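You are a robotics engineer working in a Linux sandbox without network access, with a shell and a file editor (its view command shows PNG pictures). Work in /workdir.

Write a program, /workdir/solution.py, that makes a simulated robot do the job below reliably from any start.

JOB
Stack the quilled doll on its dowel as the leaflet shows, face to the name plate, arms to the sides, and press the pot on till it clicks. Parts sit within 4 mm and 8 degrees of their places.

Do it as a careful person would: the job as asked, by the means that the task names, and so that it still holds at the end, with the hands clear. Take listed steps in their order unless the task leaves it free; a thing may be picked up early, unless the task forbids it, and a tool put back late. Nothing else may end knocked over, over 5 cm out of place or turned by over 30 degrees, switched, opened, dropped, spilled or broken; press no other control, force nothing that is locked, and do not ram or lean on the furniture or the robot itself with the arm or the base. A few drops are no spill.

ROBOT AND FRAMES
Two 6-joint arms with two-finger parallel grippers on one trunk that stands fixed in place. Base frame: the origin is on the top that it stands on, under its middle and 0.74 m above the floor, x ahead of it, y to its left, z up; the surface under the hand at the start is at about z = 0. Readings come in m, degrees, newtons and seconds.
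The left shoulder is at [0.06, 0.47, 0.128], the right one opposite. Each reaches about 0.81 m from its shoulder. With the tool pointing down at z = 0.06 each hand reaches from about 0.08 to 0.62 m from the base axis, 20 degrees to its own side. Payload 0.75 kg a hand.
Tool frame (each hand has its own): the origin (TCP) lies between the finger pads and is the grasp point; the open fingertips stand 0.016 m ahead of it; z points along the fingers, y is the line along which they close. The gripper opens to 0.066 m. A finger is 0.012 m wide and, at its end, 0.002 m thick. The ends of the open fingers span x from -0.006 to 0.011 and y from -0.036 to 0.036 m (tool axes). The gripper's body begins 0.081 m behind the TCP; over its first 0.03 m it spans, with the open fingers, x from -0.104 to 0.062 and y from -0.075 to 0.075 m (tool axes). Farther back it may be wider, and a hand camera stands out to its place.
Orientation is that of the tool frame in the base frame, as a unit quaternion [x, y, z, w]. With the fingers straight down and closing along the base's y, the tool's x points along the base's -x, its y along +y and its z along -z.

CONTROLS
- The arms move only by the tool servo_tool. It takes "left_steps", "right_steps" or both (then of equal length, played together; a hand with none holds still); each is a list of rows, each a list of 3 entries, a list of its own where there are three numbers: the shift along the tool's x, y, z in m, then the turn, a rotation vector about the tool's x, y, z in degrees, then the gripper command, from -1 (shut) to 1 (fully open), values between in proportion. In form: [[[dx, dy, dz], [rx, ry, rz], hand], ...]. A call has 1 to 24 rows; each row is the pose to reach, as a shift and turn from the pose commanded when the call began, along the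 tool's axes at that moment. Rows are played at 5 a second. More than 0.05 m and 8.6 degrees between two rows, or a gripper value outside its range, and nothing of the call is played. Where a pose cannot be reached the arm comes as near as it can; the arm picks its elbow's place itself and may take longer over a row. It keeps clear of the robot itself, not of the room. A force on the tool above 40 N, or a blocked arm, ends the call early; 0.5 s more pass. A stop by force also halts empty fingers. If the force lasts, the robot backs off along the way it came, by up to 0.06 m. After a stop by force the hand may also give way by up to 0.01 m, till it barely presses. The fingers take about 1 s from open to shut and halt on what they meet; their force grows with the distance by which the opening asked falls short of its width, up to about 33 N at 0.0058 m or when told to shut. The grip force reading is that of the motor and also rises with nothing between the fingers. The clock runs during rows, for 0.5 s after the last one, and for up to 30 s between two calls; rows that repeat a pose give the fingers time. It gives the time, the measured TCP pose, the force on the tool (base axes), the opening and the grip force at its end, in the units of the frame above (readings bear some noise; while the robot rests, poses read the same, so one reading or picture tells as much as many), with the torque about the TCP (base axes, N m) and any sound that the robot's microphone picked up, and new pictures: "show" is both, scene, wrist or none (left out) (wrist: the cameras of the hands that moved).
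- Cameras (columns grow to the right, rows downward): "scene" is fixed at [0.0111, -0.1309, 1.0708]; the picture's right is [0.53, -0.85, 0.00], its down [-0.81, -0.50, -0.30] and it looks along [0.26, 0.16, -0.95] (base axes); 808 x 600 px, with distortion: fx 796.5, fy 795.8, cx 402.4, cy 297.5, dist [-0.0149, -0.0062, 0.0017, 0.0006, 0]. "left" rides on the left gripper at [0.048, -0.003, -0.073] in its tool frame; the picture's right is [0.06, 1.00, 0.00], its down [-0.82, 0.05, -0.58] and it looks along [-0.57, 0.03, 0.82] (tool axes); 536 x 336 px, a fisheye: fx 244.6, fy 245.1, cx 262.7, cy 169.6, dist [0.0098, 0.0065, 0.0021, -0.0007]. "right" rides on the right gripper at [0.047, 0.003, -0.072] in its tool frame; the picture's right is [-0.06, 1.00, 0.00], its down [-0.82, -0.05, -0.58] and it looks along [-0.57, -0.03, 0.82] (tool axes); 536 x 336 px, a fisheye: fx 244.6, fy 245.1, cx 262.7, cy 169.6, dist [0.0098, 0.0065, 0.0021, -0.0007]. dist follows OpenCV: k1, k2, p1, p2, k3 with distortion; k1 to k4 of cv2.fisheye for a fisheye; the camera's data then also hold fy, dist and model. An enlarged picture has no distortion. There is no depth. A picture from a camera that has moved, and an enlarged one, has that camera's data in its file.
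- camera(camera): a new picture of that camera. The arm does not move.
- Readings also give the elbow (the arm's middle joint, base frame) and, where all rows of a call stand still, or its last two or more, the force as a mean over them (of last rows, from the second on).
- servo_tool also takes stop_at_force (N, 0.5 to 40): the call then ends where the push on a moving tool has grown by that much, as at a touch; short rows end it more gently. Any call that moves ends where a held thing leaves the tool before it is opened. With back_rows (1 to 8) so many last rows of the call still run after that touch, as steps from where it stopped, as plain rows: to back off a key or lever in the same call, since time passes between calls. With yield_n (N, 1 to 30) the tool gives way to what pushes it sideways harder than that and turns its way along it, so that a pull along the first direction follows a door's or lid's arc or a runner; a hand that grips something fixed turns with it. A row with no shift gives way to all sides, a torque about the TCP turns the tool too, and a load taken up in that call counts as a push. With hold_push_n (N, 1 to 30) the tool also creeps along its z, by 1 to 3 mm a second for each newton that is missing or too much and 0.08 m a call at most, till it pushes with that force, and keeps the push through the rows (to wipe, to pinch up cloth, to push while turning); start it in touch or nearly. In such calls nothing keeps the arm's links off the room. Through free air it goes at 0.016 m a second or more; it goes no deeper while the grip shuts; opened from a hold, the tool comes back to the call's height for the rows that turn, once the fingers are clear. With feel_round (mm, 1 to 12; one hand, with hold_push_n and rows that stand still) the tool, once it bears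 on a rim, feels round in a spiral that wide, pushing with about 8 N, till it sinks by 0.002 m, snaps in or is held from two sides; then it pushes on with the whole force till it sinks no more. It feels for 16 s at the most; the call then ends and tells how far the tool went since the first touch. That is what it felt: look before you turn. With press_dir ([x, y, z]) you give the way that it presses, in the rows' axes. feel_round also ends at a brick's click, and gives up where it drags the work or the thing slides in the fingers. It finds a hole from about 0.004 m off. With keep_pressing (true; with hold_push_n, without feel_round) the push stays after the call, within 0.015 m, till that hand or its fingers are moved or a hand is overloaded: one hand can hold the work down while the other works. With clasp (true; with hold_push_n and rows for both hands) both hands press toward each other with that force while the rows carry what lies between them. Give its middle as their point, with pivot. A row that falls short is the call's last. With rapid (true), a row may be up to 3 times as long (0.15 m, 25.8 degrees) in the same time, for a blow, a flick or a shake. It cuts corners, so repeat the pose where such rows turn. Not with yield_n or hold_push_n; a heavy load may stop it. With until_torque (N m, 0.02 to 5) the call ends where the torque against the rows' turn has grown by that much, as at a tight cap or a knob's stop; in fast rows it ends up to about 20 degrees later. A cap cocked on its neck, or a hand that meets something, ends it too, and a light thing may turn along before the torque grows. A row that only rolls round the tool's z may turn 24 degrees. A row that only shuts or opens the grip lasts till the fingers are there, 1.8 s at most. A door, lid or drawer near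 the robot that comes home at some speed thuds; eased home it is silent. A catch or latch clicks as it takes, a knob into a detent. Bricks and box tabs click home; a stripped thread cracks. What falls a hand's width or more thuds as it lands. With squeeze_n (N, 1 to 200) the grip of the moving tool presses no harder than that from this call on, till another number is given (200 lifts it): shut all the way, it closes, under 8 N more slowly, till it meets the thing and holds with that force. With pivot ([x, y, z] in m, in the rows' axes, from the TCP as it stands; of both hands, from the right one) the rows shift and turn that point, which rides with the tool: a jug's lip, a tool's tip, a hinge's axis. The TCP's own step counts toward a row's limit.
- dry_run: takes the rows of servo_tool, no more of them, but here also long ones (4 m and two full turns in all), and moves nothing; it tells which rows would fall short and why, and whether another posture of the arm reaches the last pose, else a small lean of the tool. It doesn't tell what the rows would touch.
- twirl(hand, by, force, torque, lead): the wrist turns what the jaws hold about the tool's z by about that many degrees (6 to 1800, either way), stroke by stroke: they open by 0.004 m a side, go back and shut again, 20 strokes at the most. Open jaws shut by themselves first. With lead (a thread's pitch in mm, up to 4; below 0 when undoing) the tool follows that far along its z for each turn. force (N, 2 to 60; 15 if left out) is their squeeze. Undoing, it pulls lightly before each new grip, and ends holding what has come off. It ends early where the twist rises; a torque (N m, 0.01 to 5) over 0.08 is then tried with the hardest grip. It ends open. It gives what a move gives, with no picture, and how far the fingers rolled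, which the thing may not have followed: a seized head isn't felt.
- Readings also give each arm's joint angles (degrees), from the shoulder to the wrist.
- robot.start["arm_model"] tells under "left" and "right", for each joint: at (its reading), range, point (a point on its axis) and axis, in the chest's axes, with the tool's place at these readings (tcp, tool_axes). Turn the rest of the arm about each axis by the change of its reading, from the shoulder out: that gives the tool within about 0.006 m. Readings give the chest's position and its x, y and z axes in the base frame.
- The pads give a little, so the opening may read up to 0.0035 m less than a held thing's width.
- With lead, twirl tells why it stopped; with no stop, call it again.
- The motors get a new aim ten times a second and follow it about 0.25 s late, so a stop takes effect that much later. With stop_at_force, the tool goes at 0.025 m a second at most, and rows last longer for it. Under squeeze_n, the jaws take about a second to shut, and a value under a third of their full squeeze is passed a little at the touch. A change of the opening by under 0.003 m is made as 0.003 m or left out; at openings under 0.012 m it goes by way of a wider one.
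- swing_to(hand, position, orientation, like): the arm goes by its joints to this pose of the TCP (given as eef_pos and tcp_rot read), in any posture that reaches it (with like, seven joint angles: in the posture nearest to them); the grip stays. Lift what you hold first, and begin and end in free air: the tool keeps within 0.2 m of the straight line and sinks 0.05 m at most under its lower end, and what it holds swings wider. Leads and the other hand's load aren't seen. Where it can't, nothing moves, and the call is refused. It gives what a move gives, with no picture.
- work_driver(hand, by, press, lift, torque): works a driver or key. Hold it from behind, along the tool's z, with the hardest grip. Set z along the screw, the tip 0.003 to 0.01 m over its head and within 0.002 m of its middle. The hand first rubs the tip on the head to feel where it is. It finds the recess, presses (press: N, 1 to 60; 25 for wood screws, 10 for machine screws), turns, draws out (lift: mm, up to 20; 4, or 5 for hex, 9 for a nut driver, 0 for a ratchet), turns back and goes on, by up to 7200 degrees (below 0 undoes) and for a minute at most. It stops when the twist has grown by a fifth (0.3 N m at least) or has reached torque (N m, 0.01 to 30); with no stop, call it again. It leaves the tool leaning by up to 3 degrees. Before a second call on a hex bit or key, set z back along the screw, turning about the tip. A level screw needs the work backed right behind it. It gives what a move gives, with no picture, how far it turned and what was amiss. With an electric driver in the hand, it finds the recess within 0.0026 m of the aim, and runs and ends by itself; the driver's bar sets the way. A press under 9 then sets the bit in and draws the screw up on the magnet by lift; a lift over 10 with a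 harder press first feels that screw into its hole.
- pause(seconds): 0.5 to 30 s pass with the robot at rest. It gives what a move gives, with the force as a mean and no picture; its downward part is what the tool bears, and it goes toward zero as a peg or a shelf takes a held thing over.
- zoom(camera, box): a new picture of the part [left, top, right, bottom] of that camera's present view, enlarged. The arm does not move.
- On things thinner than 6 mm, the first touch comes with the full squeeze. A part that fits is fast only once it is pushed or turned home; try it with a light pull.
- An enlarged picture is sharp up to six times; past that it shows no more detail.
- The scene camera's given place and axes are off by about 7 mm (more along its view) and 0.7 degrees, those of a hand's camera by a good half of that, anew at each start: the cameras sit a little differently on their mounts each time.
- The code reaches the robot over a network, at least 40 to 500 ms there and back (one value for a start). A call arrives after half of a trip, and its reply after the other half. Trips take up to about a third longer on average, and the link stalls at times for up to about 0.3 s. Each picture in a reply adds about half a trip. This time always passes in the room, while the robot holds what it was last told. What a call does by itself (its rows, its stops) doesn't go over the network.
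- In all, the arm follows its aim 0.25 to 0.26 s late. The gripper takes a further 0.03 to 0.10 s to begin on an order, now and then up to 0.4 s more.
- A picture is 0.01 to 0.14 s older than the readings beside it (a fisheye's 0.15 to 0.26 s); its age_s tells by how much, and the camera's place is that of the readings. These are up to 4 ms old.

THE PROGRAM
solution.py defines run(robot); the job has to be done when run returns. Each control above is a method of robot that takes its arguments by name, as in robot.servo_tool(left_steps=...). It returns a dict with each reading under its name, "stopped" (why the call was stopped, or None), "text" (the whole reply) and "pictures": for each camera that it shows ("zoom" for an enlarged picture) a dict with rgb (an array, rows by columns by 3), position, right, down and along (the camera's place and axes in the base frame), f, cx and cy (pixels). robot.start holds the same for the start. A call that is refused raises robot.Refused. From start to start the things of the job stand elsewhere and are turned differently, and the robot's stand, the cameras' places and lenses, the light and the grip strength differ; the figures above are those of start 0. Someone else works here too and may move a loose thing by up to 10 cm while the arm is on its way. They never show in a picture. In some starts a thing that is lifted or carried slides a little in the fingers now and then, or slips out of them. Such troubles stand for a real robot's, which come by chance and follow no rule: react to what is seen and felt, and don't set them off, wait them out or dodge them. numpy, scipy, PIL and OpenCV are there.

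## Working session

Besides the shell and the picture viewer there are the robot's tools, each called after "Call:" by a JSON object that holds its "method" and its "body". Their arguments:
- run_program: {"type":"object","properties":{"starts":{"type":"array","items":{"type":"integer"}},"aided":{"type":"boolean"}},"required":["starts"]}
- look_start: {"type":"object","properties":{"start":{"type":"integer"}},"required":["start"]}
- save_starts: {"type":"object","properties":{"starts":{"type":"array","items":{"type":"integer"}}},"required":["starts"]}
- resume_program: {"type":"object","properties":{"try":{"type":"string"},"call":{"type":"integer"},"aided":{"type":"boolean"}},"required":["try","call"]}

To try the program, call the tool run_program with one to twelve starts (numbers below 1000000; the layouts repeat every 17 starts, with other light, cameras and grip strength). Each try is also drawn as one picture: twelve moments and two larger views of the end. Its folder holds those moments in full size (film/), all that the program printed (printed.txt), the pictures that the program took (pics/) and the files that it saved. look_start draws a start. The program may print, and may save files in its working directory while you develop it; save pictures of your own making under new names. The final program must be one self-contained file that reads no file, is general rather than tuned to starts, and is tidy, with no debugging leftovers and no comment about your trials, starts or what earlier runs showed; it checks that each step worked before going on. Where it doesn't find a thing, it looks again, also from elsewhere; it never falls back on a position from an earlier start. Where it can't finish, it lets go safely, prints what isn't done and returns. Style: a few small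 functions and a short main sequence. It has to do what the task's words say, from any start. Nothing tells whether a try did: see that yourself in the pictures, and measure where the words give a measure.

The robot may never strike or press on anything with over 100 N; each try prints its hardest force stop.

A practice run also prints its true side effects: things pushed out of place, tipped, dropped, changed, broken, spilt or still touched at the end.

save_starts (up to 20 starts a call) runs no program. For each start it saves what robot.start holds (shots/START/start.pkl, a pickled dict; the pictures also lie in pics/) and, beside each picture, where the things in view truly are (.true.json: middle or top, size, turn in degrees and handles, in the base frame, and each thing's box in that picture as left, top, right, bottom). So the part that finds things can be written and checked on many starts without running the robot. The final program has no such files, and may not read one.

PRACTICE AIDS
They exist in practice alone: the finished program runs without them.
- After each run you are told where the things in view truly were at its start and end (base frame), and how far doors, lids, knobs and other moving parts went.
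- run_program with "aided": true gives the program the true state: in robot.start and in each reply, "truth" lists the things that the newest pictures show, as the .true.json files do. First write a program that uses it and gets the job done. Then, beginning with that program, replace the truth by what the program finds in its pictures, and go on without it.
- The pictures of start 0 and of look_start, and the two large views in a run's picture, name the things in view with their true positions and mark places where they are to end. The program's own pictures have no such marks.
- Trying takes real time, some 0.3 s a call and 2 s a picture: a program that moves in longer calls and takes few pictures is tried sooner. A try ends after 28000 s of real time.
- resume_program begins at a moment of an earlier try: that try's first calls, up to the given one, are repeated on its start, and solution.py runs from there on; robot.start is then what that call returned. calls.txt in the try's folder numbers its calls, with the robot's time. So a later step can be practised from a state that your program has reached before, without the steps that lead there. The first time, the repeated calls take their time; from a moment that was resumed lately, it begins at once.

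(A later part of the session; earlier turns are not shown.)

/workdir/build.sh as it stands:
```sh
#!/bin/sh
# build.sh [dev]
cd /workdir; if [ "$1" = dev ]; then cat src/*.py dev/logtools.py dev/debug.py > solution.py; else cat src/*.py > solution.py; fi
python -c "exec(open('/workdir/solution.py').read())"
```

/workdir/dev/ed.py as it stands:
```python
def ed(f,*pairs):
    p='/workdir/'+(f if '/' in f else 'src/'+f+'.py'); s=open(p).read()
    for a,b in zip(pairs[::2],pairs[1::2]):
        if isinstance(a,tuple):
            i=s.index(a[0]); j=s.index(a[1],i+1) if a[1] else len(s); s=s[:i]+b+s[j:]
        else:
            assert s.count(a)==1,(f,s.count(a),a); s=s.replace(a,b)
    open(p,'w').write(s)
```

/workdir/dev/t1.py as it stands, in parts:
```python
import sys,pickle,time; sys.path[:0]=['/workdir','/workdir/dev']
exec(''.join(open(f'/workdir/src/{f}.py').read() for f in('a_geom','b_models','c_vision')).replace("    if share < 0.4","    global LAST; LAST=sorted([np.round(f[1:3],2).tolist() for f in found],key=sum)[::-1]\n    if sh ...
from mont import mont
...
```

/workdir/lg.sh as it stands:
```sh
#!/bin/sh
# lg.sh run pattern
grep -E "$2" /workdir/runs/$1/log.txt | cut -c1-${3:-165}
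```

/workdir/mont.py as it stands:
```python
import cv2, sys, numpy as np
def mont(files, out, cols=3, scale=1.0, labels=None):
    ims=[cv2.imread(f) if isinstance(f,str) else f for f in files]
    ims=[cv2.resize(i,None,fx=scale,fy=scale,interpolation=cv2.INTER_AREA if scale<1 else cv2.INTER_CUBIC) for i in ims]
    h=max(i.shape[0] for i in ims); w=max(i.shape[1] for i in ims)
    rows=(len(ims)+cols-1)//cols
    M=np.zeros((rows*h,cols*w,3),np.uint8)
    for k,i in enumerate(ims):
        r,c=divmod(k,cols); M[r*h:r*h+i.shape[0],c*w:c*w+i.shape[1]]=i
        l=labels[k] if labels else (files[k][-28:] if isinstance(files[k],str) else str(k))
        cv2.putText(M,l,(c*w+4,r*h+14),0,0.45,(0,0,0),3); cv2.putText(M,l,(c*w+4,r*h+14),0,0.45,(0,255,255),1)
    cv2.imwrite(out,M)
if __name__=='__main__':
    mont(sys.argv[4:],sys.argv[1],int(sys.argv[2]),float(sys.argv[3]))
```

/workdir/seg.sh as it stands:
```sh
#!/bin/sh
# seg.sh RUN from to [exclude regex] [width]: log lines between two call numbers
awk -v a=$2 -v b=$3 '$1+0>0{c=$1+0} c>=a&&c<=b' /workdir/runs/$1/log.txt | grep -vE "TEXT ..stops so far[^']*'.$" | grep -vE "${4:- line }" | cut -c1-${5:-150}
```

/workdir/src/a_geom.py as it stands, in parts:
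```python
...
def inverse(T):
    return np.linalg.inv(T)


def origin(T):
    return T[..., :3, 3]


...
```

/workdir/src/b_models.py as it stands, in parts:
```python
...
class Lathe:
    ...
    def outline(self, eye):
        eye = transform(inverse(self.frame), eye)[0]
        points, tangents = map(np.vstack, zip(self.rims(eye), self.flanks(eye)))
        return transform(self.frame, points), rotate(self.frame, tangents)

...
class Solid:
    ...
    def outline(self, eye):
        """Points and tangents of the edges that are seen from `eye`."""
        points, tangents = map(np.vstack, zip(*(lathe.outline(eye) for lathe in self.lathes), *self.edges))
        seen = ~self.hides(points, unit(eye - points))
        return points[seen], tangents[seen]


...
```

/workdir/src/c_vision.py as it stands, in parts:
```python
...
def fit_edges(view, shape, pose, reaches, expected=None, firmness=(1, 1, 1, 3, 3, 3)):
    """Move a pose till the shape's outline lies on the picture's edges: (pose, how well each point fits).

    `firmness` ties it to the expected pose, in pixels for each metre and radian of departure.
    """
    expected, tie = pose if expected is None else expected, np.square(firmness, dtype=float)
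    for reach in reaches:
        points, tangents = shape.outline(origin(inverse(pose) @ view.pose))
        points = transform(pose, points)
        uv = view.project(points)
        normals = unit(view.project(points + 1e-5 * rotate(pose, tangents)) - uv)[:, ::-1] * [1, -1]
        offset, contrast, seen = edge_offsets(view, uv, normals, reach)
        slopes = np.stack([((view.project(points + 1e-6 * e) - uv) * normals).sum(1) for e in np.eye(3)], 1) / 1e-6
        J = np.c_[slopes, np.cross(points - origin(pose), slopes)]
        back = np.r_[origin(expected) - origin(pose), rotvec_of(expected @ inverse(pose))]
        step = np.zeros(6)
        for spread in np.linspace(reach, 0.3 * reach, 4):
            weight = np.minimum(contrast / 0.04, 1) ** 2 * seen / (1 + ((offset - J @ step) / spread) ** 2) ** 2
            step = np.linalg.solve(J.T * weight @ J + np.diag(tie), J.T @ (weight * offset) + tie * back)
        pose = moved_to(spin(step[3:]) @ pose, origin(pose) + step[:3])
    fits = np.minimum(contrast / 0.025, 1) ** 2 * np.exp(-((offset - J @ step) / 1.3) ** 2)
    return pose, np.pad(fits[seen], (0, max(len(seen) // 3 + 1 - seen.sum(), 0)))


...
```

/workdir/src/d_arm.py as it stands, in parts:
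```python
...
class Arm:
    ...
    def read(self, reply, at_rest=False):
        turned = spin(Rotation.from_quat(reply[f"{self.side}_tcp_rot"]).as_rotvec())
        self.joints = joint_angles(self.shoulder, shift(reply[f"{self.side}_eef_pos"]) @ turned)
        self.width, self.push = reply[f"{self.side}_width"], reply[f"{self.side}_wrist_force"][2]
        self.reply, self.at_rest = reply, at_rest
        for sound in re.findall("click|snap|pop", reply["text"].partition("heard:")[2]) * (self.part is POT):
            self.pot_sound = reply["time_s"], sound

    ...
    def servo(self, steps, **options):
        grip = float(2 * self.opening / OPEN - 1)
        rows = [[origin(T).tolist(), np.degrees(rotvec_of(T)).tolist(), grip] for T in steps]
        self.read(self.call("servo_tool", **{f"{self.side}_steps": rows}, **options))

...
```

View /workdir/v/a.png

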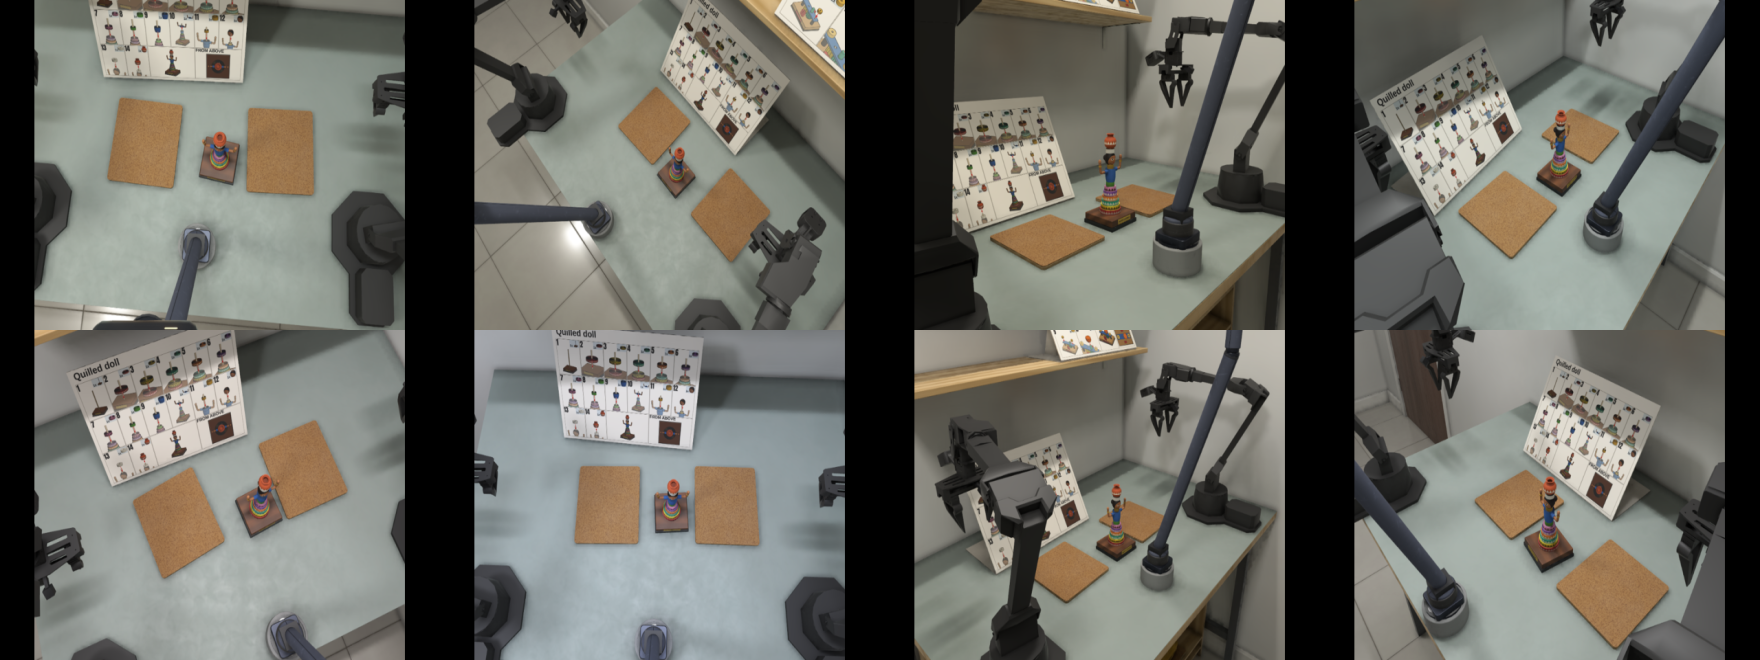

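Call:
{"method": "run_program", "body": {"starts": [108,109,110,111,112,113,114,116]}}

```text
start 108: the program crashed; ended at 483 s after 253 calls; force stops 0; side effects: none; picture: runs/025_start108/film.png
truly, at the start (base frame, m): doll stand middle [0.125, -0.011, 0.09], turned -100.0 degrees; skirt coil middle [0.236, 0.337, 0.005], turned 20.0 degrees; skirt coil middle [0.13, 0.093, 0.013], turned 8.0 degrees; skirt coil middle [0.259, 0.046, 0.009], turned 53.0 degrees; skirt coil middle [0.037, 0.197, 0.005], turned -149.0 degrees; skirt coil middle [0.163, 0.218, 0.013], turned -53.0 degrees; skirt coil middle [0.156, 0.313, 0.005], turned -56.0 degrees; belt coil middle [0.144, -0.128, 0.013], turned -169.0 degrees; bodice coil middle [0.157, -0.262, 0.018], turned -10.0 degrees; pair of arms middle [0.398, -0.281, 0.018], turned -81.0 degrees; necklace coil middle [0.283, -0.156, 0.013], turned -93.0 degrees; doll head middle [0.269, -0.087, 0.013], turned 131.0 degrees; head pad coil middle [0.163, -0.356, 0.005], turned 29.0 degrees; water pot middle [0.203, -0.219, 0.024], turned -93.0 degrees; doll leaflet middle [0.421, 0.125, 0.133], turned -86.0 degrees; board of skirt coils middle [0.19, 0.16, 0.004], turned -90.0 degrees
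truly, at the end (base frame, m): doll stand middle [0.125, -0.012, 0.09], turned -100.0 degrees; skirt coil middle [0.125, -0.012, 0.029], turned -2.0 degrees; skirt coil middle [0.13, 0.093, 0.013], turned 8.0 degrees; skirt coil middle [0.259, 0.046, 0.009], turned 53.0 degrees; skirt coil middle [0.038, 0.199, 0.005], turned -151.0 degrees; skirt coil middle [0.163, 0.218, 0.013], turned -53.0 degrees; skirt coil middle [0.156, 0.313, 0.005], turned -56.0 degrees; belt coil middle [0.144, -0.128, 0.013], turned -169.0 degrees; bodice coil middle [0.157, -0.262, 0.018], turned -10.0 degrees; pair of arms middle [0.398, -0.281, 0.018], turned -81.0 degrees; necklace coil middle [0.283, -0.156, 0.013], turned -93.0 degrees; doll head middle [0.269, -0.087, 0.013], turned 131.0 degrees; head pad coil middle [0.163, -0.356, 0.005], turned 29.0 degrees; water pot middle [0.203, -0.219, 0.024], turned -93.0 degrees; board of doll parts middle [0.203, -0.219, 0.004], turned -93.0 degrees; board of skirt coils middle [0.19, 0.16, 0.004], turned -90.0 degrees
Setback: the left hand is held back.
Setback: the left hand is held back.
Setback: the left hand is held back.
Traceback (most recent call last):
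  File "solution.py", line 1552, in run
    build_doll(scene)
    ~~~~~~~~~~^^^^^^^
  File "solution.py", line 1535, in build_doll
    add_part(scene, part)
    ~~~~~~~~^^^^^^^^^^^^^
  File "solution.py", line 1518, in add_part
    if is_done(scene, find_stand(scene, onlooker), part):
       ~~~~~~~^^^^^^^^^^^^^^^^^^^^^^^^^^^^^^^^^^^^^^^^^^
  File "solution.py", line 1503, in is_done
    if not is_seated(scene, arm, part):
           ~~~~~~~~~^^^^^^^^^^^^^^^^^^
  File "solution.py", line 1491, in is_seated
    pose = locate(arm.look_at(origin(seat), 2 * part.extent + 0.04), part, seat, enough=1.1)
  File "solution.py", line 573, in locate
    for fit, pose in ranked_fits(view, part, guess):
                     ~~~~~~~~~~~^^^^^^^^^^^^^^^^^^^
  File "solution.py", line 562, in ranked_fits
    found += [fitted(T) for _, pose in found[:4] for T in patch.jiggled(pose, 1.2, 2)]
              ~~~~~~^^^
  File "solution.py", line 546, in fitted
    pose, fits = fit_edges(view, part, pose, (5, 4, 3, 3, 2, 2))
                 ~~~~~~~~~^^^^^^^^^^^^^^^^^^^^^^^^^^^^^^^^^^^^^^
  File "solution.py", line 438, in fit_edges
    offset, contrast, seen = edge_offsets(view, uv, normals, reach)
                             ~~~~~~~~~~~~^^^^^^^^^^^^^^^^^^^^^^^^^^
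  File "solution.py", line 417, in edge_offsets
    shades = sample(view.shades, line, 0)
  File "solution.py", line 345, in sample
    return cv2.remap(image, u, v, cv2.INTER_LINEAR, borderMode=cv2.BORDER_CONSTANT, borderValue=(outside,) * 4)
           ~~~~~~~~~^^^^^^^^^^^^^^^^^^^^^^^^^^^^^^^^^^^^^^^^^^^^^^^^^^^^^^^^^^^^^^^^^^^^^^^^^^^^^^^^^^^^^^^^^^^
cv2.error: OpenCV(4.12.0) /io/opencv/modules/imgproc/src/imgwarp.cpp:1703: error: (-215:Assertion failed) !_map1.empty() in function 'remap'

start 109: the program ran to its end; ended at 1075 s after 745 calls; force stops 0; side effects: none; picture: runs/025_start109/film.png
truly, at the start (base frame, m): doll stand middle [0.25, -0.025, 0.09], turned -90.0 degrees; skirt coil middle [0.365, 0.128, 0.013], turned -176.0 degrees; skirt coil middle [0.28, 0.07, 0.013], turned 95.0 degrees; skirt coil middle [0.235, 0.207, 0.013], turned 6.0 degrees; skirt coil middle [0.126, 0.168, 0.005], turned 170.0 degrees; skirt coil middle [0.38, 0.022, 0.005], turned 23.0 degrees; skirt coil middle [0.169, 0.243, 0.005], turned 167.0 degrees; belt coil middle [0.189, -0.104, 0.005], turned 87.0 degrees; bodice coil middle [0.37, -0.1, 0.018], turned 10.0 degrees; pair of arms middle [0.461, -0.131, 0.018], turned -159.0 degrees; necklace coil middle [0.272, -0.364, 0.005], turned -144.0 degrees; doll head middle [0.401, -0.365, 0.013], turned -58.0 degrees; head pad coil middle [0.426, -0.236, 0.008], turned 175.0 degrees; water pot middle [0.309, -0.195, 0.024], turned -89.0 degrees; board of doll parts middle [0.309, -0.195, 0.004], turned -89.0 degrees; board of skirt coils middle [0.29, 0.16, 0.004], turned -90.0 degrees
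truly, at the end (base frame, m): doll stand middle [0.276, -0.049, 0.09], turned -90.0 degrees; skirt coil middle [0.276, -0.049, 0.029], turned 161.0 degrees; skirt coil middle [0.276, -0.049, 0.039], turned -23.0 degrees; skirt coil middle [0.276, -0.049, 0.049], turned 26.0 degrees; skirt coil middle [0.276, -0.049, 0.059], turned 134.0 degrees; skirt coil middle [0.276, -0.049, 0.069], turned 24.0 degrees; skirt coil middle [0.276, -0.049, 0.078], turned 132.0 degrees; belt coil middle [0.276, -0.049, 0.088], turned 102.0 degrees; bodice coil middle [0.276, -0.048, 0.103], turned -110.0 degrees; pair of arms middle [0.276, -0.049, 0.131], turned -93.0 degrees; necklace coil middle [0.276, -0.049, 0.128], turned 131.0 degrees; doll head middle [0.28, -0.049, 0.145], turned -90.0 degrees; head pad coil middle [0.276, -0.048, 0.163], turned -77.0 degrees; water pot middle [0.276, -0.049, 0.184], turned -139.0 degrees; board of doll parts middle [0.309, -0.201, 0.004], turned -88.0 degrees; board of skirt coils middle [0.29, 0.16, 0.004], turned -90.0 degrees

start 110: the program ran to its end; ended at 1176 s after 662 calls; force stops 0; side effects: none; picture: runs/025_start110/film.png
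truly, at the start (base frame, m): doll stand middle [0.23, -0.018, 0.09], turned -100.0 degrees; skirt coil middle [0.305, 0.21, 0.013], turned -90.0 degrees; skirt coil middle [0.157, 0.122, 0.013], turned -32.0 degrees; skirt coil middle [0.348, 0.044, 0.009], turned -100.0 degrees; skirt coil middle [0.119, 0.197, 0.009], turned 116.0 degrees; skirt coil middle [0.261, 0.338, 0.005], turned 176.0 degrees; skirt coil middle [0.19, 0.327, 0.005], turned 83.0 degrees; belt coil middle [0.209, -0.117, 0.013], turned 154.0 degrees; bodice coil middle [0.347, -0.287, 0.018], turned 123.0 degrees; pair of arms middle [0.342, -0.147, 0.026], turned -72.0 degrees; necklace coil middle [0.285, -0.365, 0.005], turned 176.0 degrees; doll head middle [0.349, -0.041, 0.013], turned 115.0 degrees; head pad coil middle [0.236, -0.279, 0.013], turned -51.0 degrees; water pot middle [0.254, -0.204, 0.024], turned -87.0 degrees; board of doll parts middle [0.254, -0.204, 0.004], turned -87.0 degrees; doll leaflet middle [0.506, 0.097, 0.133], turned -91.0 degrees
truly, at the end (base frame, m): doll stand middle [0.23, -0.021, 0.09], turned -100.0 degrees; skirt coil middle [0.23, -0.022, 0.029], turned -3.0 degrees; skirt coil middle [0.229, -0.021, 0.039], turned -146.0 degrees; skirt coil middle [0.229, -0.022, 0.049], turned -134.0 degrees; skirt coil middle [0.23, -0.022, 0.059], turned 177.0 degrees; skirt coil middle [0.229, -0.021, 0.069], turned -147.0 degrees; skirt coil middle [0.23, -0.021, 0.078], turned 145.0 degrees; belt coil middle [0.23, -0.021, 0.088], turned -71.0 degrees; bodice coil middle [0.23, -0.021, 0.103], turned -27.0 degrees; pair of arms middle [0.23, -0.021, 0.131], turned -99.0 degrees; necklace coil middle [0.23, -0.021, 0.128], turned -31.0 degrees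; doll head middle [0.234, -0.022, 0.145], turned -99.0 degrees; head pad coil middle [0.23, -0.022, 0.163], turned -101.0 degrees; water pot middle [0.23, -0.021, 0.184], turned 113.0 degrees; board of doll parts middle [0.254, -0.202, 0.004], turned -87.0 degrees; board of skirt coils middle [0.24, 0.16, 0.004], turned -90.0 degrees

start 111: the program ran to its end; ended at 1124 s after 692 calls; force stops 0; side effects: none; picture: runs/025_start111/film.png
truly, at the start (base frame, m): doll stand middle [0.191, -0.005, 0.09], turned -89.0 degrees; skirt coil middle [0.27, 0.319, 0.005], turned 169.0 degrees; skirt coil middle [0.142, 0.108, 0.013], turned 123.0 degrees; skirt coil middle [0.339, 0.008, 0.005], turned -87.0 degrees; skirt coil middle [0.009, 0.144, 0.005], turned 129.0 degrees; skirt coil middle [0.187, 0.338, 0.005], turned -151.0 degrees; skirt coil middle [0.284, 0.188, 0.013], turned 17.0 degrees; belt coil middle [0.086, -0.121, 0.005], turned 160.0 degrees; bodice coil middle [0.29, -0.059, 0.01], turned 116.0 degrees; pair of arms middle [0.307, -0.193, 0.026], turned 71.0 degrees; necklace coil middle [0.239, -0.143, 0.013], turned 157.0 degrees; doll head middle [0.489, -0.132, 0.013], turned -63.0 degrees; head pad coil middle [0.213, -0.304, 0.013], turned -101.0 degrees; water pot middle [0.24, -0.21, 0.024], turned -90.0 degrees; doll leaflet middle [0.485, 0.122, 0.133], turned -90.0 degrees; board of skirt coils middle [0.24, 0.16, 0.004], turned -90.0 degrees
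truly, at the end (base frame, m): doll stand middle [0.191, -0.006, 0.09], turned -89.0 degrees; skirt coil middle [0.192, -0.006, 0.029], turned 179.0 degrees; skirt coil middle [0.192, -0.007, 0.039], turned 25.0 degrees; skirt coil middle [0.192, -0.007, 0.049], turned 36.0 degrees; skirt coil middle [0.192, -0.007, 0.059], turned -59.0 degrees; skirt coil middle [0.192, -0.007, 0.069], turned -90.0 degrees; skirt coil middle [0.191, -0.007, 0.078], turned -148.0 degrees; belt coil middle [0.191, -0.007, 0.088], turned 104.0 degrees; bodice coil middle [0.192, -0.007, 0.103], turned 119.0 degrees; pair of arms middle [0.192, -0.007, 0.131], turned -86.0 degrees; necklace coil middle [0.192, -0.007, 0.128], turned 90.0 degrees; doll head middle [0.195, -0.007, 0.145], turned -90.0 degrees; water pot middle [0.191, -0.006, 0.184], turned -149.0 degrees; board of doll parts middle [0.24, -0.21, 0.004], turned -90.0 degrees; board of skirt coils middle [0.24, 0.16, 0.004], turned -90.0 degrees; doll leaflet middle [0.485, 0.122, 0.133], turned -90.0 degrees
Setback: the orange skirt coil is not in view.

start 112: the program ran to its end; ended at 1071 s after 662 calls; force stops 0; side effects: none; picture: runs/025_start112/film.png
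truly, at the start (base frame, m): doll stand middle [0.236, -0.018, 0.09], turned -88.0 degrees; skirt coil middle [0.015, 0.14, 0.005], turned -142.0 degrees; skirt coil middle [0.209, 0.081, 0.013], turned 17.0 degrees; skirt coil middle [0.369, 0.046, 0.009], turned 165.0 degrees; skirt coil middle [0.173, 0.164, 0.01], turned -82.0 degrees; skirt coil middle [0.286, 0.313, 0.005], turned -89.0 degrees; skirt coil middle [0.376, -0.076, 0.005], turned 116.0 degrees; belt coil middle [0.21, -0.105, 0.009], turned 1.0 degrees; bodice coil middle [0.297, -0.301, 0.018], turned 101.0 degrees; pair of arms middle [0.343, -0.188, 0.026], turned -84.0 degrees; necklace coil middle [0.241, -0.258, 0.013], turned -63.0 degrees; doll head middle [0.472, -0.209, 0.013], turned -70.0 degrees; head pad coil middle [0.387, -0.3, 0.013], turned 21.0 degrees; water pot middle [0.29, -0.21, 0.024], turned -90.0 degrees; board of skirt coils middle [0.29, 0.16, 0.004], turned -90.0 degrees; board of doll parts middle [0.29, -0.21, 0.004], turned -90.0 degrees
truly, at the end (base frame, m): doll stand middle [0.236, -0.02, 0.09], turned -88.0 degrees; skirt coil middle [0.236, -0.019, 0.029], turned 99.0 degrees; skirt coil middle [0.236, -0.019, 0.039], turned -99.0 degrees; skirt coil middle [0.236, -0.019, 0.049], turned 130.0 degrees; skirt coil middle [0.236, -0.019, 0.059], turned -18.0 degrees; skirt coil middle [0.236, -0.019, 0.069], turned -81.0 degrees; skirt coil middle [0.236, -0.02, 0.078], turned 88.0 degrees; belt coil middle [0.236, -0.02, 0.088], turned 33.0 degrees; bodice coil middle [0.236, -0.02, 0.103], turned 83.0 degrees; pair of arms middle [0.236, -0.019, 0.131], turned 92.0 degrees; necklace coil middle [0.236, -0.02, 0.128], turned -132.0 degrees; doll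 head middle [0.24, -0.019, 0.145], turned -88.0 degrees; head pad coil middle [0.236, -0.02, 0.163], turned 120.0 degrees; water pot middle [0.236, -0.02, 0.184], turned -138.0 degrees; board of doll parts middle [0.29, -0.211, 0.004], turned -90.0 degrees; board of skirt coils middle [0.29, 0.16, 0.004], turned -90.0 degrees

start 113: the program ran to its end; ended at 1170 s after 706 calls; force stops 0; side effects: none; picture: runs/025_start113/film.png
truly, at the start (base frame, m): doll stand middle [0.277, -0.025, 0.09], turned -89.0 degrees; skirt coil middle [0.392, 0.006, 0.005], turned 168.0 degrees; skirt coil middle [0.311, 0.102, 0.013], turned -114.0 degrees; skirt coil middle [0.336, 0.304, 0.005], turned -61.0 degrees; skirt coil middle [0.155, 0.137, 0.005], turned -133.0 degrees; skirt coil middle [0.185, 0.255, 0.005], turned 42.0 degrees; skirt coil middle [0.425, 0.174, 0.013], turned -58.0 degrees; belt coil middle [0.294, -0.138, 0.013], turned -159.0 degrees; bodice coil middle [0.47, -0.28, 0.013], turned 100.0 degrees; pair of arms middle [0.539, -0.217, 0.018], turned -113.0 degrees; necklace coil middle [0.416, -0.205, 0.013], turned 142.0 degrees; doll head middle [0.319, -0.346, 0.013], turned -175.0 degrees; head pad coil middle [0.418, -0.124, 0.013], turned -62.0 degrees; water pot middle [0.34, -0.21, 0.024], turned -90.0 degrees; board of doll parts middle [0.34, -0.21, 0.004], turned -90.0 degrees; board of skirt coils middle [0.34, 0.16, 0.004], turned -90.0 degrees
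truly, at the end (base frame, m): doll stand middle [0.283, -0.042, 0.09], turned -90.0 degrees; skirt coil middle [0.283, -0.043, 0.029], turned 66.0 degrees; skirt coil middle [0.283, -0.042, 0.039], turned 118.0 degrees; skirt coil middle [0.283, -0.042, 0.049], turned -56.0 degrees; skirt coil middle [0.283, -0.042, 0.059], turned 101.0 degrees; skirt coil middle [0.283, -0.042, 0.069], turned -132.0 degrees; skirt coil middle [0.283, -0.042, 0.078], turned 156.0 degrees; belt coil middle [0.283, -0.042, 0.088], turned 68.0 degrees; bodice coil middle [0.283, -0.042, 0.103], turned -112.0 degrees; pair of arms middle [0.283, -0.042, 0.131], turned -92.0 degrees; necklace coil middle [0.283, -0.042, 0.128], turned 124.0 degrees; doll head middle [0.287, -0.043, 0.145], turned -89.0 degrees; head pad coil middle [0.283, -0.043, 0.163], turned -52.0 degrees; water pot middle [0.283, -0.042, 0.184], turned 151.0 degrees; board of doll parts middle [0.341, -0.21, 0.004], turned -90.0 degrees; board of skirt coils middle [0.341, 0.16, 0.004], turned -90.0 degrees

start 114: the program ran to its end; ended at 1135 s after 667 calls; force stops 1, the hardest at 41 N; side effects: none; picture: runs/025_start114/film.png
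truly, at the start (base frame, m): doll stand middle [0.187, -0.045, 0.09], turned -93.0 degrees; skirt coil middle [0.06, 0.168, 0.005], turned -118.0 degrees; skirt coil middle [0.131, 0.067, 0.01], turned 40.0 degrees; skirt coil middle [0.258, 0.318, 0.005], turned -13.0 degrees; skirt coil middle [0.062, 0.278, 0.005], turned 123.0 degrees; skirt coil middle [0.308, -0.069, 0.005], turned -57.0 degrees; skirt coil middle [0.302, 0.119, 0.013], turned 22.0 degrees; belt coil middle [0.209, -0.165, 0.013], turned 109.0 degrees; bodice coil middle [0.329, -0.13, 0.018], turned -83.0 degrees; pair of arms middle [0.345, -0.318, 0.022], turned 144.0 degrees; necklace coil middle [0.129, -0.353, 0.005], turned -57.0 degrees; doll head middle [0.35, -0.001, 0.013], turned 84.0 degrees; head pad coil middle [0.443, -0.158, 0.005], turned -84.0 degrees; water pot middle [0.24, -0.21, 0.024], turned -90.0 degrees; doll leaflet middle [0.493, 0.114, 0.133], turned -90.0 degrees; board of skirt coils middle [0.259, 0.141, 0.004], turned -94.0 degrees
truly, at the end (base frame, m): doll stand middle [0.188, -0.047, 0.09], turned -93.0 degrees; skirt coil middle [0.188, -0.047, 0.029], turned 98.0 degrees; skirt coil middle [0.188, -0.047, 0.039], turned 56.0 degrees; skirt coil middle [0.188, -0.047, 0.049], turned 3.0 degrees; skirt coil middle [0.188, -0.047, 0.059], turned -69.0 degrees; skirt coil middle [0.187, -0.047, 0.069], turned -28.0 degrees; skirt coil middle [0.188, -0.047, 0.078], turned -124.0 degrees; belt coil middle [0.187, -0.047, 0.088], turned -76.0 degrees; bodice coil middle [0.188, -0.047, 0.103], turned -66.0 degrees; pair of arms middle [0.188, -0.046, 0.131], turned -93.0 degrees; necklace coil middle [0.187, -0.047, 0.128], turned 169.0 degrees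; doll head middle [0.192, -0.047, 0.145], turned -93.0 degrees; head pad coil middle [0.188, -0.047, 0.163], turned -49.0 degrees; water pot middle [0.188, -0.047, 0.184], turned -165.0 degrees; board of doll parts middle [0.24, -0.21, 0.004], turned -90.0 degrees; board of skirt coils middle [0.259, 0.141, 0.004], turned -94.0 degrees
Setback: the right arm stopped in row 9 (right hand): the force on the tool passed its limit at 41 N (the readings are from after the stop); the commanded pose is now the measured one.

start 116: the program ran to its end; ended at 1311 s after 688 calls; force stops 0; side effects: none; picture: runs/025_start116/film.png
truly, at the start (base frame, m): doll stand middle [0.176, -0.037, 0.09], turned -91.0 degrees; skirt coil middle [0.319, 0.169, 0.013], turned 16.0 degrees; skirt coil middle [0.124, 0.077, 0.013], turned -57.0 degrees; skirt coil middle [0.338, 0.284, 0.005], turned -59.0 degrees; skirt coil middle [0.286, -0.058, 0.005], turned 99.0 degrees; skirt coil middle [0.243, 0.105, 0.013], turned -5.0 degrees; skirt coil middle [0.128, 0.186, 0.013], turned 15.0 degrees; belt coil middle [0.228, -0.152, 0.013], turned -28.0 degrees; bodice coil middle [0.417, -0.248, 0.01], turned 132.0 degrees; pair of arms middle [0.309, 0.027, 0.019], turned -29.0 degrees; necklace coil middle [0.376, -0.186, 0.005], turned -88.0 degrees; doll head middle [0.206, -0.339, 0.013], turned 108.0 degrees; head pad coil middle [0.343, -0.298, 0.013], turned -154.0 degrees; water pot middle [0.24, -0.21, 0.024], turned -90.0 degrees; board of doll parts middle [0.24, -0.21, 0.004], turned -90.0 degrees; doll leaflet middle [0.503, 0.083, 0.133], turned -94.0 degrees
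truly, at the end (base frame, m): doll stand middle [0.176, -0.036, 0.09], turned -91.0 degrees; skirt coil middle [0.176, -0.036, 0.029], turned -22.0 degrees; skirt coil middle [0.175, -0.036, 0.039], turned -30.0 degrees; skirt coil middle [0.176, -0.036, 0.049], turned -69.0 degrees; skirt coil middle [0.175, -0.036, 0.059], turned 94.0 degrees; skirt coil middle [0.175, -0.036, 0.069], turned -144.0 degrees; skirt coil middle [0.176, -0.036, 0.078], turned -137.0 degrees; belt coil middle [0.176, -0.036, 0.088], turned -65.0 degrees; bodice coil middle [0.176, -0.036, 0.103], turned -35.0 degrees; pair of arms middle [0.176, -0.036, 0.131], turned -92.0 degrees; necklace coil middle [0.176, -0.036, 0.128], turned 160.0 degrees; doll head middle [0.18, -0.036, 0.145], turned -92.0 degrees; head pad coil middle [0.176, -0.036, 0.163], turned -70.0 degrees; water pot middle [0.176, -0.036, 0.184], turned -151.0 degrees; board of doll parts middle [0.241, -0.208, 0.004], turned -90.0 degrees; board of skirt coils middle [0.224, 0.14, 0.004], turned -90.0 degrees
Setback: the head is not in view.
```

```bash
cd /workdir; ls runs/025_start111/pics | tail -3; ls runs/025_start108/pics | tail -22 | tr '\n' ' '; sed -n '175,215p' runs/025_start108/calls.txt | tr '\n' ';' | sed 's/servo_tool/S/g'; python mont.py v/a.png 3 1 $(ls runs/025_start111/pics/*.png | tail -1) runs/025_start111/film/11* runs/025_start108/film/09* runs/025_start108/film/10*  runs/025_start108/film/08*
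```

```text
732_zoom.png
746_zoom.json
746_zoom.png
244_zoom.json 244_zoom.png 253_zoom.json 253_zoom.png 254_zoom.json 254_zoom.png 258_zoom.json 258_zoom.png 261_zoom.json 261_zoom.png 272_zoom.json 272_zoom.png 273_zoom.json 273_zoom.png 277_zoom.json 277_zoom.png 283_zoom.json 283_zoom.png 293_zoom.json 293_zoom.png 294_zoom.json 294_zoom.png 175 339.2 s pause;176 339.3 s zoom;177 339.7 s zoom;178 342.2 s S;179 343.1 s S;180 344.2 s pause;181 344.2 s zoom;182 345.2 s S;183 346.0 s S;184 347.2 s S;185 348.4 s S;186 349.8 s S;187 350.9 s pause;188 351.0 s zoom;189 352.3 s S;190 353.7 s S;191 354.9 s S;192 356.3 s S;193 357.5 s S;194 358.9 s S;195 360.3 s S;196 361.9 s S;197 363.1 s S;198 364.4 s S;199 365.6 s S;200 366.8 s S;201 367.9 s pause;202 367.9 s zoom;203 377.2 s S;204 382.6 s S;205 383.8 s S;206 384.9 s pause;207 385.0 s zoom;208 386.2 s S;209 387.4 s S;210 388.2 s S;211 389.0 s S;212 390.0 s S;213 391.0 s S;214 395.0 s S;215 396.1 s pause;
```

View /workdir/v/a.png

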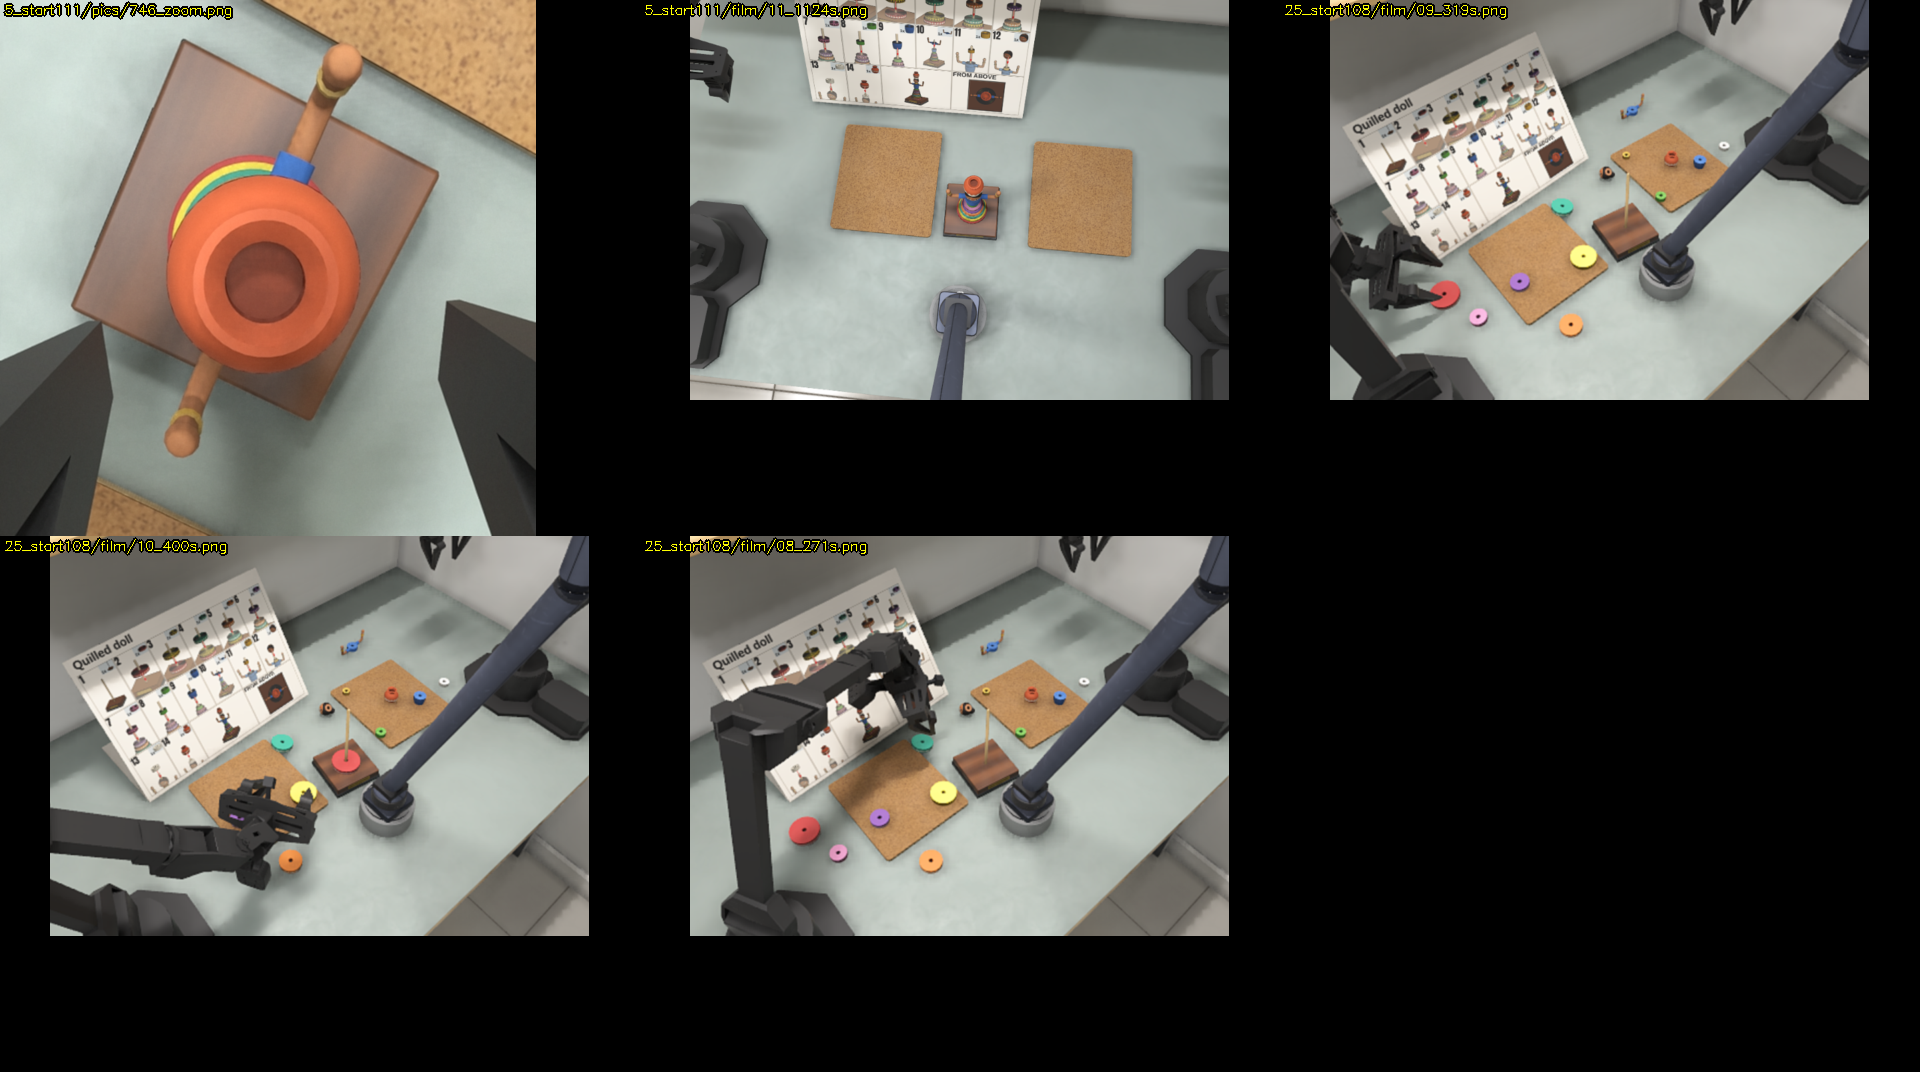

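```bash
cd /workdir; python mont.py v/b.png 4 0.7 $(ls runs/025_start111/pics/*.png | tail -8); cat > dev/e1.py <<'E'
exec(open('/workdir/dev/ed.py').read())
ed('c_vision','''        points, tangents = shape.outline(origin(inverse(pose) @ view.pose))
''','''        points, tangents = shape.outline(origin(inverse(pose) @ view.pose))
        if not len(points):
            return expected, np.zeros(1)
''')
E
grep -q 'if not len(points)' src/c_vision.py || python dev/e1.py; ./build.sh dev
```

```text
(no output)
```

View /workdir/v/b.png

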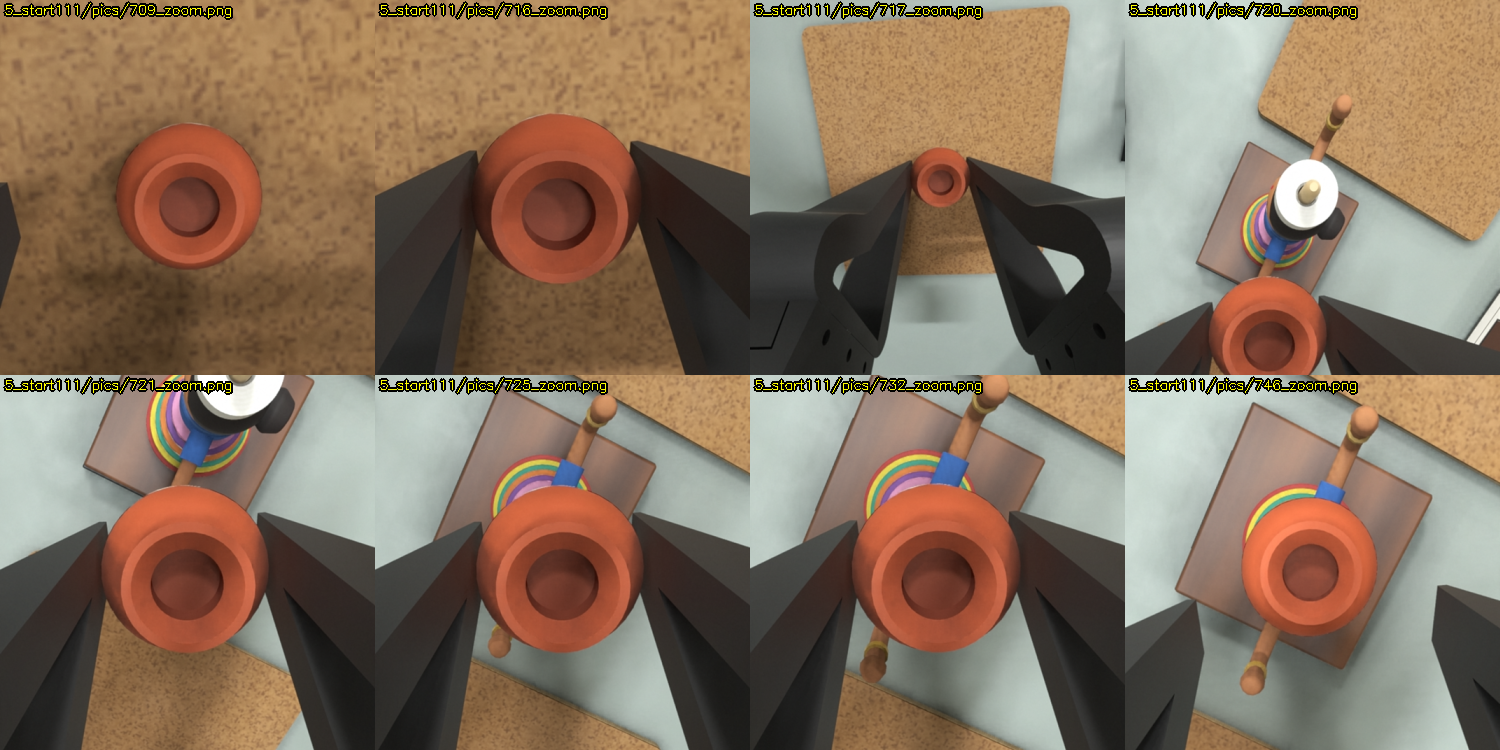

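Call:
{"method": "run_program", "body": {"starts": [108,114], "aided": true}}

```text
start 108: the program ran to its end; ended at 746 s after 354 calls; force stops 0; side effects: none; picture: runs/026_start108/film.png
truly, at the start (base frame, m): doll stand middle [0.125, -0.011, 0.09], turned -100.0 degrees; skirt coil middle [0.236, 0.337, 0.005], turned 20.0 degrees; skirt coil middle [0.13, 0.093, 0.013], turned 8.0 degrees; skirt coil middle [0.259, 0.046, 0.009], turned 53.0 degrees; skirt coil middle [0.037, 0.197, 0.005], turned -149.0 degrees; skirt coil middle [0.163, 0.218, 0.013], turned -53.0 degrees; skirt coil middle [0.156, 0.313, 0.005], turned -56.0 degrees; belt coil middle [0.144, -0.128, 0.013], turned -169.0 degrees; bodice coil middle [0.157, -0.262, 0.018], turned -10.0 degrees; pair of arms middle [0.398, -0.281, 0.018], turned -81.0 degrees; necklace coil middle [0.283, -0.156, 0.013], turned -93.0 degrees; doll head middle [0.269, -0.087, 0.013], turned 131.0 degrees; head pad coil middle [0.163, -0.356, 0.005], turned 29.0 degrees; water pot middle [0.203, -0.219, 0.024], turned -93.0 degrees; doll leaflet middle [0.421, 0.125, 0.133], turned -86.0 degrees; board of skirt coils middle [0.19, 0.16, 0.004], turned -90.0 degrees
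truly, at the end (base frame, m): doll stand middle [0.125, -0.012, 0.09], turned -100.0 degrees; skirt coil middle [0.126, -0.012, 0.029], turned 7.0 degrees; skirt coil middle [0.13, 0.093, 0.013], turned 8.0 degrees; skirt coil middle [0.259, 0.046, 0.009], turned 53.0 degrees; skirt coil middle [0.038, 0.204, 0.005], turned -153.0 degrees; skirt coil middle [0.163, 0.218, 0.013], turned -53.0 degrees; skirt coil middle [0.156, 0.313, 0.005], turned -56.0 degrees; belt coil middle [0.144, -0.128, 0.013], turned -169.0 degrees; bodice coil middle [0.157, -0.262, 0.018], turned -10.0 degrees; pair of arms middle [0.398, -0.281, 0.018], turned -81.0 degrees; necklace coil middle [0.283, -0.156, 0.013], turned -93.0 degrees; doll head middle [0.269, -0.087, 0.013], turned 131.0 degrees; head pad coil middle [0.163, -0.356, 0.005], turned 29.0 degrees; water pot middle [0.203, -0.219, 0.024], turned -93.0 degrees; board of doll parts middle [0.203, -0.219, 0.004], turned -93.0 degrees; board of skirt coils middle [0.19, 0.16, 0.004], turned -90.0 degrees
Setback: the left hand is held back.
Setback: the left hand is held back.
Setback: the left hand is held back.
Setback: the left hand is held back.
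Setback: the left hand is held back.
Setback: the left hand is held back.
Setback: the left hand is held back.
Setback: the left hand is held back.
Setback: the left hand is held back.
Stopping: the yellow skirt coil could not be put in its place. Not in place: yellow skirt coil, teal skirt coil, orange skirt coil, purple skirt coil, pink skirt coil, belt, bodice, pair of arms, necklace, head, head pad, pot.

start 114: the program ran to its end; ended at 1109 s after 666 calls; force stops 0; side effects: none; picture: runs/026_start114/film.png
truly, at the start (base frame, m): doll stand middle [0.187, -0.045, 0.09], turned -93.0 degrees; skirt coil middle [0.06, 0.168, 0.005], turned -118.0 degrees; skirt coil middle [0.131, 0.067, 0.01], turned 40.0 degrees; skirt coil middle [0.258, 0.318, 0.005], turned -13.0 degrees; skirt coil middle [0.062, 0.278, 0.005], turned 123.0 degrees; skirt coil middle [0.308, -0.069, 0.005], turned -57.0 degrees; skirt coil middle [0.302, 0.119, 0.013], turned 22.0 degrees; belt coil middle [0.209, -0.165, 0.013], turned 109.0 degrees; bodice coil middle [0.329, -0.13, 0.018], turned -83.0 degrees; pair of arms middle [0.345, -0.318, 0.022], turned 144.0 degrees; necklace coil middle [0.129, -0.353, 0.005], turned -57.0 degrees; doll head middle [0.35, -0.001, 0.013], turned 84.0 degrees; head pad coil middle [0.443, -0.158, 0.005], turned -84.0 degrees; water pot middle [0.24, -0.21, 0.024], turned -90.0 degrees; doll leaflet middle [0.493, 0.114, 0.133], turned -90.0 degrees; board of skirt coils middle [0.259, 0.141, 0.004], turned -94.0 degrees
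truly, at the end (base frame, m): doll stand middle [0.188, -0.046, 0.09], turned -93.0 degrees; skirt coil middle [0.188, -0.047, 0.029], turned 96.0 degrees; skirt coil middle [0.188, -0.046, 0.039], turned 55.0 degrees; skirt coil middle [0.188, -0.047, 0.049], turned 4.0 degrees; skirt coil middle [0.188, -0.047, 0.059], turned -68.0 degrees; skirt coil middle [0.188, -0.046, 0.069], turned -27.0 degrees; skirt coil middle [0.187, -0.046, 0.078], turned -125.0 degrees; belt coil middle [0.187, -0.046, 0.088], turned -82.0 degrees; bodice coil middle [0.188, -0.046, 0.103], turned -66.0 degrees; pair of arms middle [0.188, -0.046, 0.131], turned -93.0 degrees; necklace coil middle [0.188, -0.046, 0.128], turned -131.0 degrees; doll head middle [0.191, -0.046, 0.145], turned -92.0 degrees; head pad coil middle [0.188, -0.046, 0.163], turned -53.0 degrees; water pot middle [0.188, -0.046, 0.184], turned -165.0 degrees; board of doll parts middle [0.24, -0.21, 0.004], turned -90.0 degrees; board of skirt coils middle [0.259, 0.141, 0.004], turned -94.0 degrees
```

```bash
cd /workdir && ./lg.sh 026_start108 '^cal|PLAN' 130 | head -6; n=$(grep 'STATE 1$' runs/026_start108/log.txt | cut -d' ' -f1); ./seg.sh 026_start108 $n $((n+12)) xxx 140; grep -E 'examine \(3[0-9]\.[0-9] (19|20)' runs/026_start108/log.txt; for r in 023_start40 020_start23; do grep -A6 'PLAN yellow' runs/$r/log.txt | tail -7 | cut -c1-140; done;  ./lg.sh 026_start114 '!!|TEXT' 160
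```

```text
cal [ 0.6  0.2 -0.2 -2.7  0.9  1.8] [-0.1  3.3  1.8] [ 1.9  0.3 -1.3]
cal [ 0.6  0.7 -0.2 -2.2  1.1 -1.2] [3.5 3.6 8.2] [ 3.5  0.4 -0.8]
159 PLAN red skirt coil pick 0.72 left tilt 42 heading -130 [ -7.   9. 139. -35.  64. -31.]
199 PLAN yellow skirt coil pick 1.33 left tilt 49 heading -40 [-102.   13.  136.   90.   41.   42.]
215 PLAN yellow skirt coil pick 1.33 left tilt 49 heading -40 [-102.   13.  136.   90.   41.   42.]
232 PLAN yellow skirt coil pick 1.33 left tilt 49 heading -40 [-102.   13.  136.   90.   41.   42.]
199   is_seated (121.8 -14.4 28.8) t0.2 y170.2 share 0.67 fit [1.57] [126 -12  29] t0 y-83
  SEATED red skirt coil ([0.5, -0.3, -1.5], 0.2) t=486
199 STATE 1
199 PLAN yellow skirt coil pick 1.33 left tilt 49 heading -40 [-102.   13.  136.   90.   41.   42.]
204   approach (126.3 90.9 12.9) t0.1 y-0.0 share 0.83 fit [1.72] [130  93  13] t0 y-82
206      line z34.4 err [ 0.7 -0.6  0.1] F [-1.6, -2.3, 5.0] 0.0636
207      line z22.4 err [-0.6 -2.4  6.2] F [2.0, 5.6, 24.7] 0.0636
207 !! take_hold the left hand is held back 
208      line z68.6 err [-1.2 -0.8 -8.7] F [-0.2, 1.8, -6.4] 0.0636
211   stand (120.3 -13.6 0.4) t0.0 y170.2 tilt 0.3 share 0.86 [125 -12  90] t0 y170
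193 PLAN yellow skirt coil pick 0.70 left tilt 42 heading -160 [-60.  23. 112. -44.  64. -53.]
196   approach (127.2 91.4 13.4) t0.2 y-0.0 share 0.86 fit [1.76] [130  93  13] t0 y-82
198      line z35.9 err [ 1.4 -1.   0.6] F [0.4, -2.8, 4.3] 0.0638
199      line z35.9 err [ 1.2  0.6 -0.2] F [-4.9, 9.8, 2.0] 0.0638
200      line z23.9 err [ 0.2 -0.2  0.1] F [2.5, -0.7, 3.0] 0.0638
202      line z63.9 err [ 0.  -0.1 -1.9] F [-1.7, 0.8, -6.0] 0.0501
204   measure_hold (126.7 91.3 51.9) t1.5 y-0.6 share 0.89 fit [1.79] [129  93  52] t1 y-82
245 PLAN yellow skirt coil pick 0.70 left tilt 42 heading -160 [-60.  23. 112. -44.  63. -53.]
250   approach (126.9 90.5 13.2) t0.1 y0.5 share 0.85 fit [1.75] [130  93  13] t0 y-82
252      line z35.6 err [0.4 0.  0.9] F [1.2, -1.1, 4.3] 0.0636
253      line z23.6 err [ 0.  -0.5  0.2] F [2.7, -0.9, 5.7] 0.0636
255      line z63.8 err [ 0.5  0.1 -3.2] F [-0.8, 1.6, -6.8] 0.05
257   measure_hold (126.5 91.3 50.3) t1.5 y-0.5 share 0.86 fit [1.76] [130  94  50] t1 y-82
      hold [-2.9  0.2 11.4] axis [42.4 -0.2] w 0.05 15.1
108 !! locate the bodice is not in view [1.37, 1.6, 1.33]
110 !! locate the bodice is not in view [1.34]
!! MISSED TIP (0.9 -0.5 179.1) t0.7 y-9.7
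658    TEXT ['heard: snap']
```

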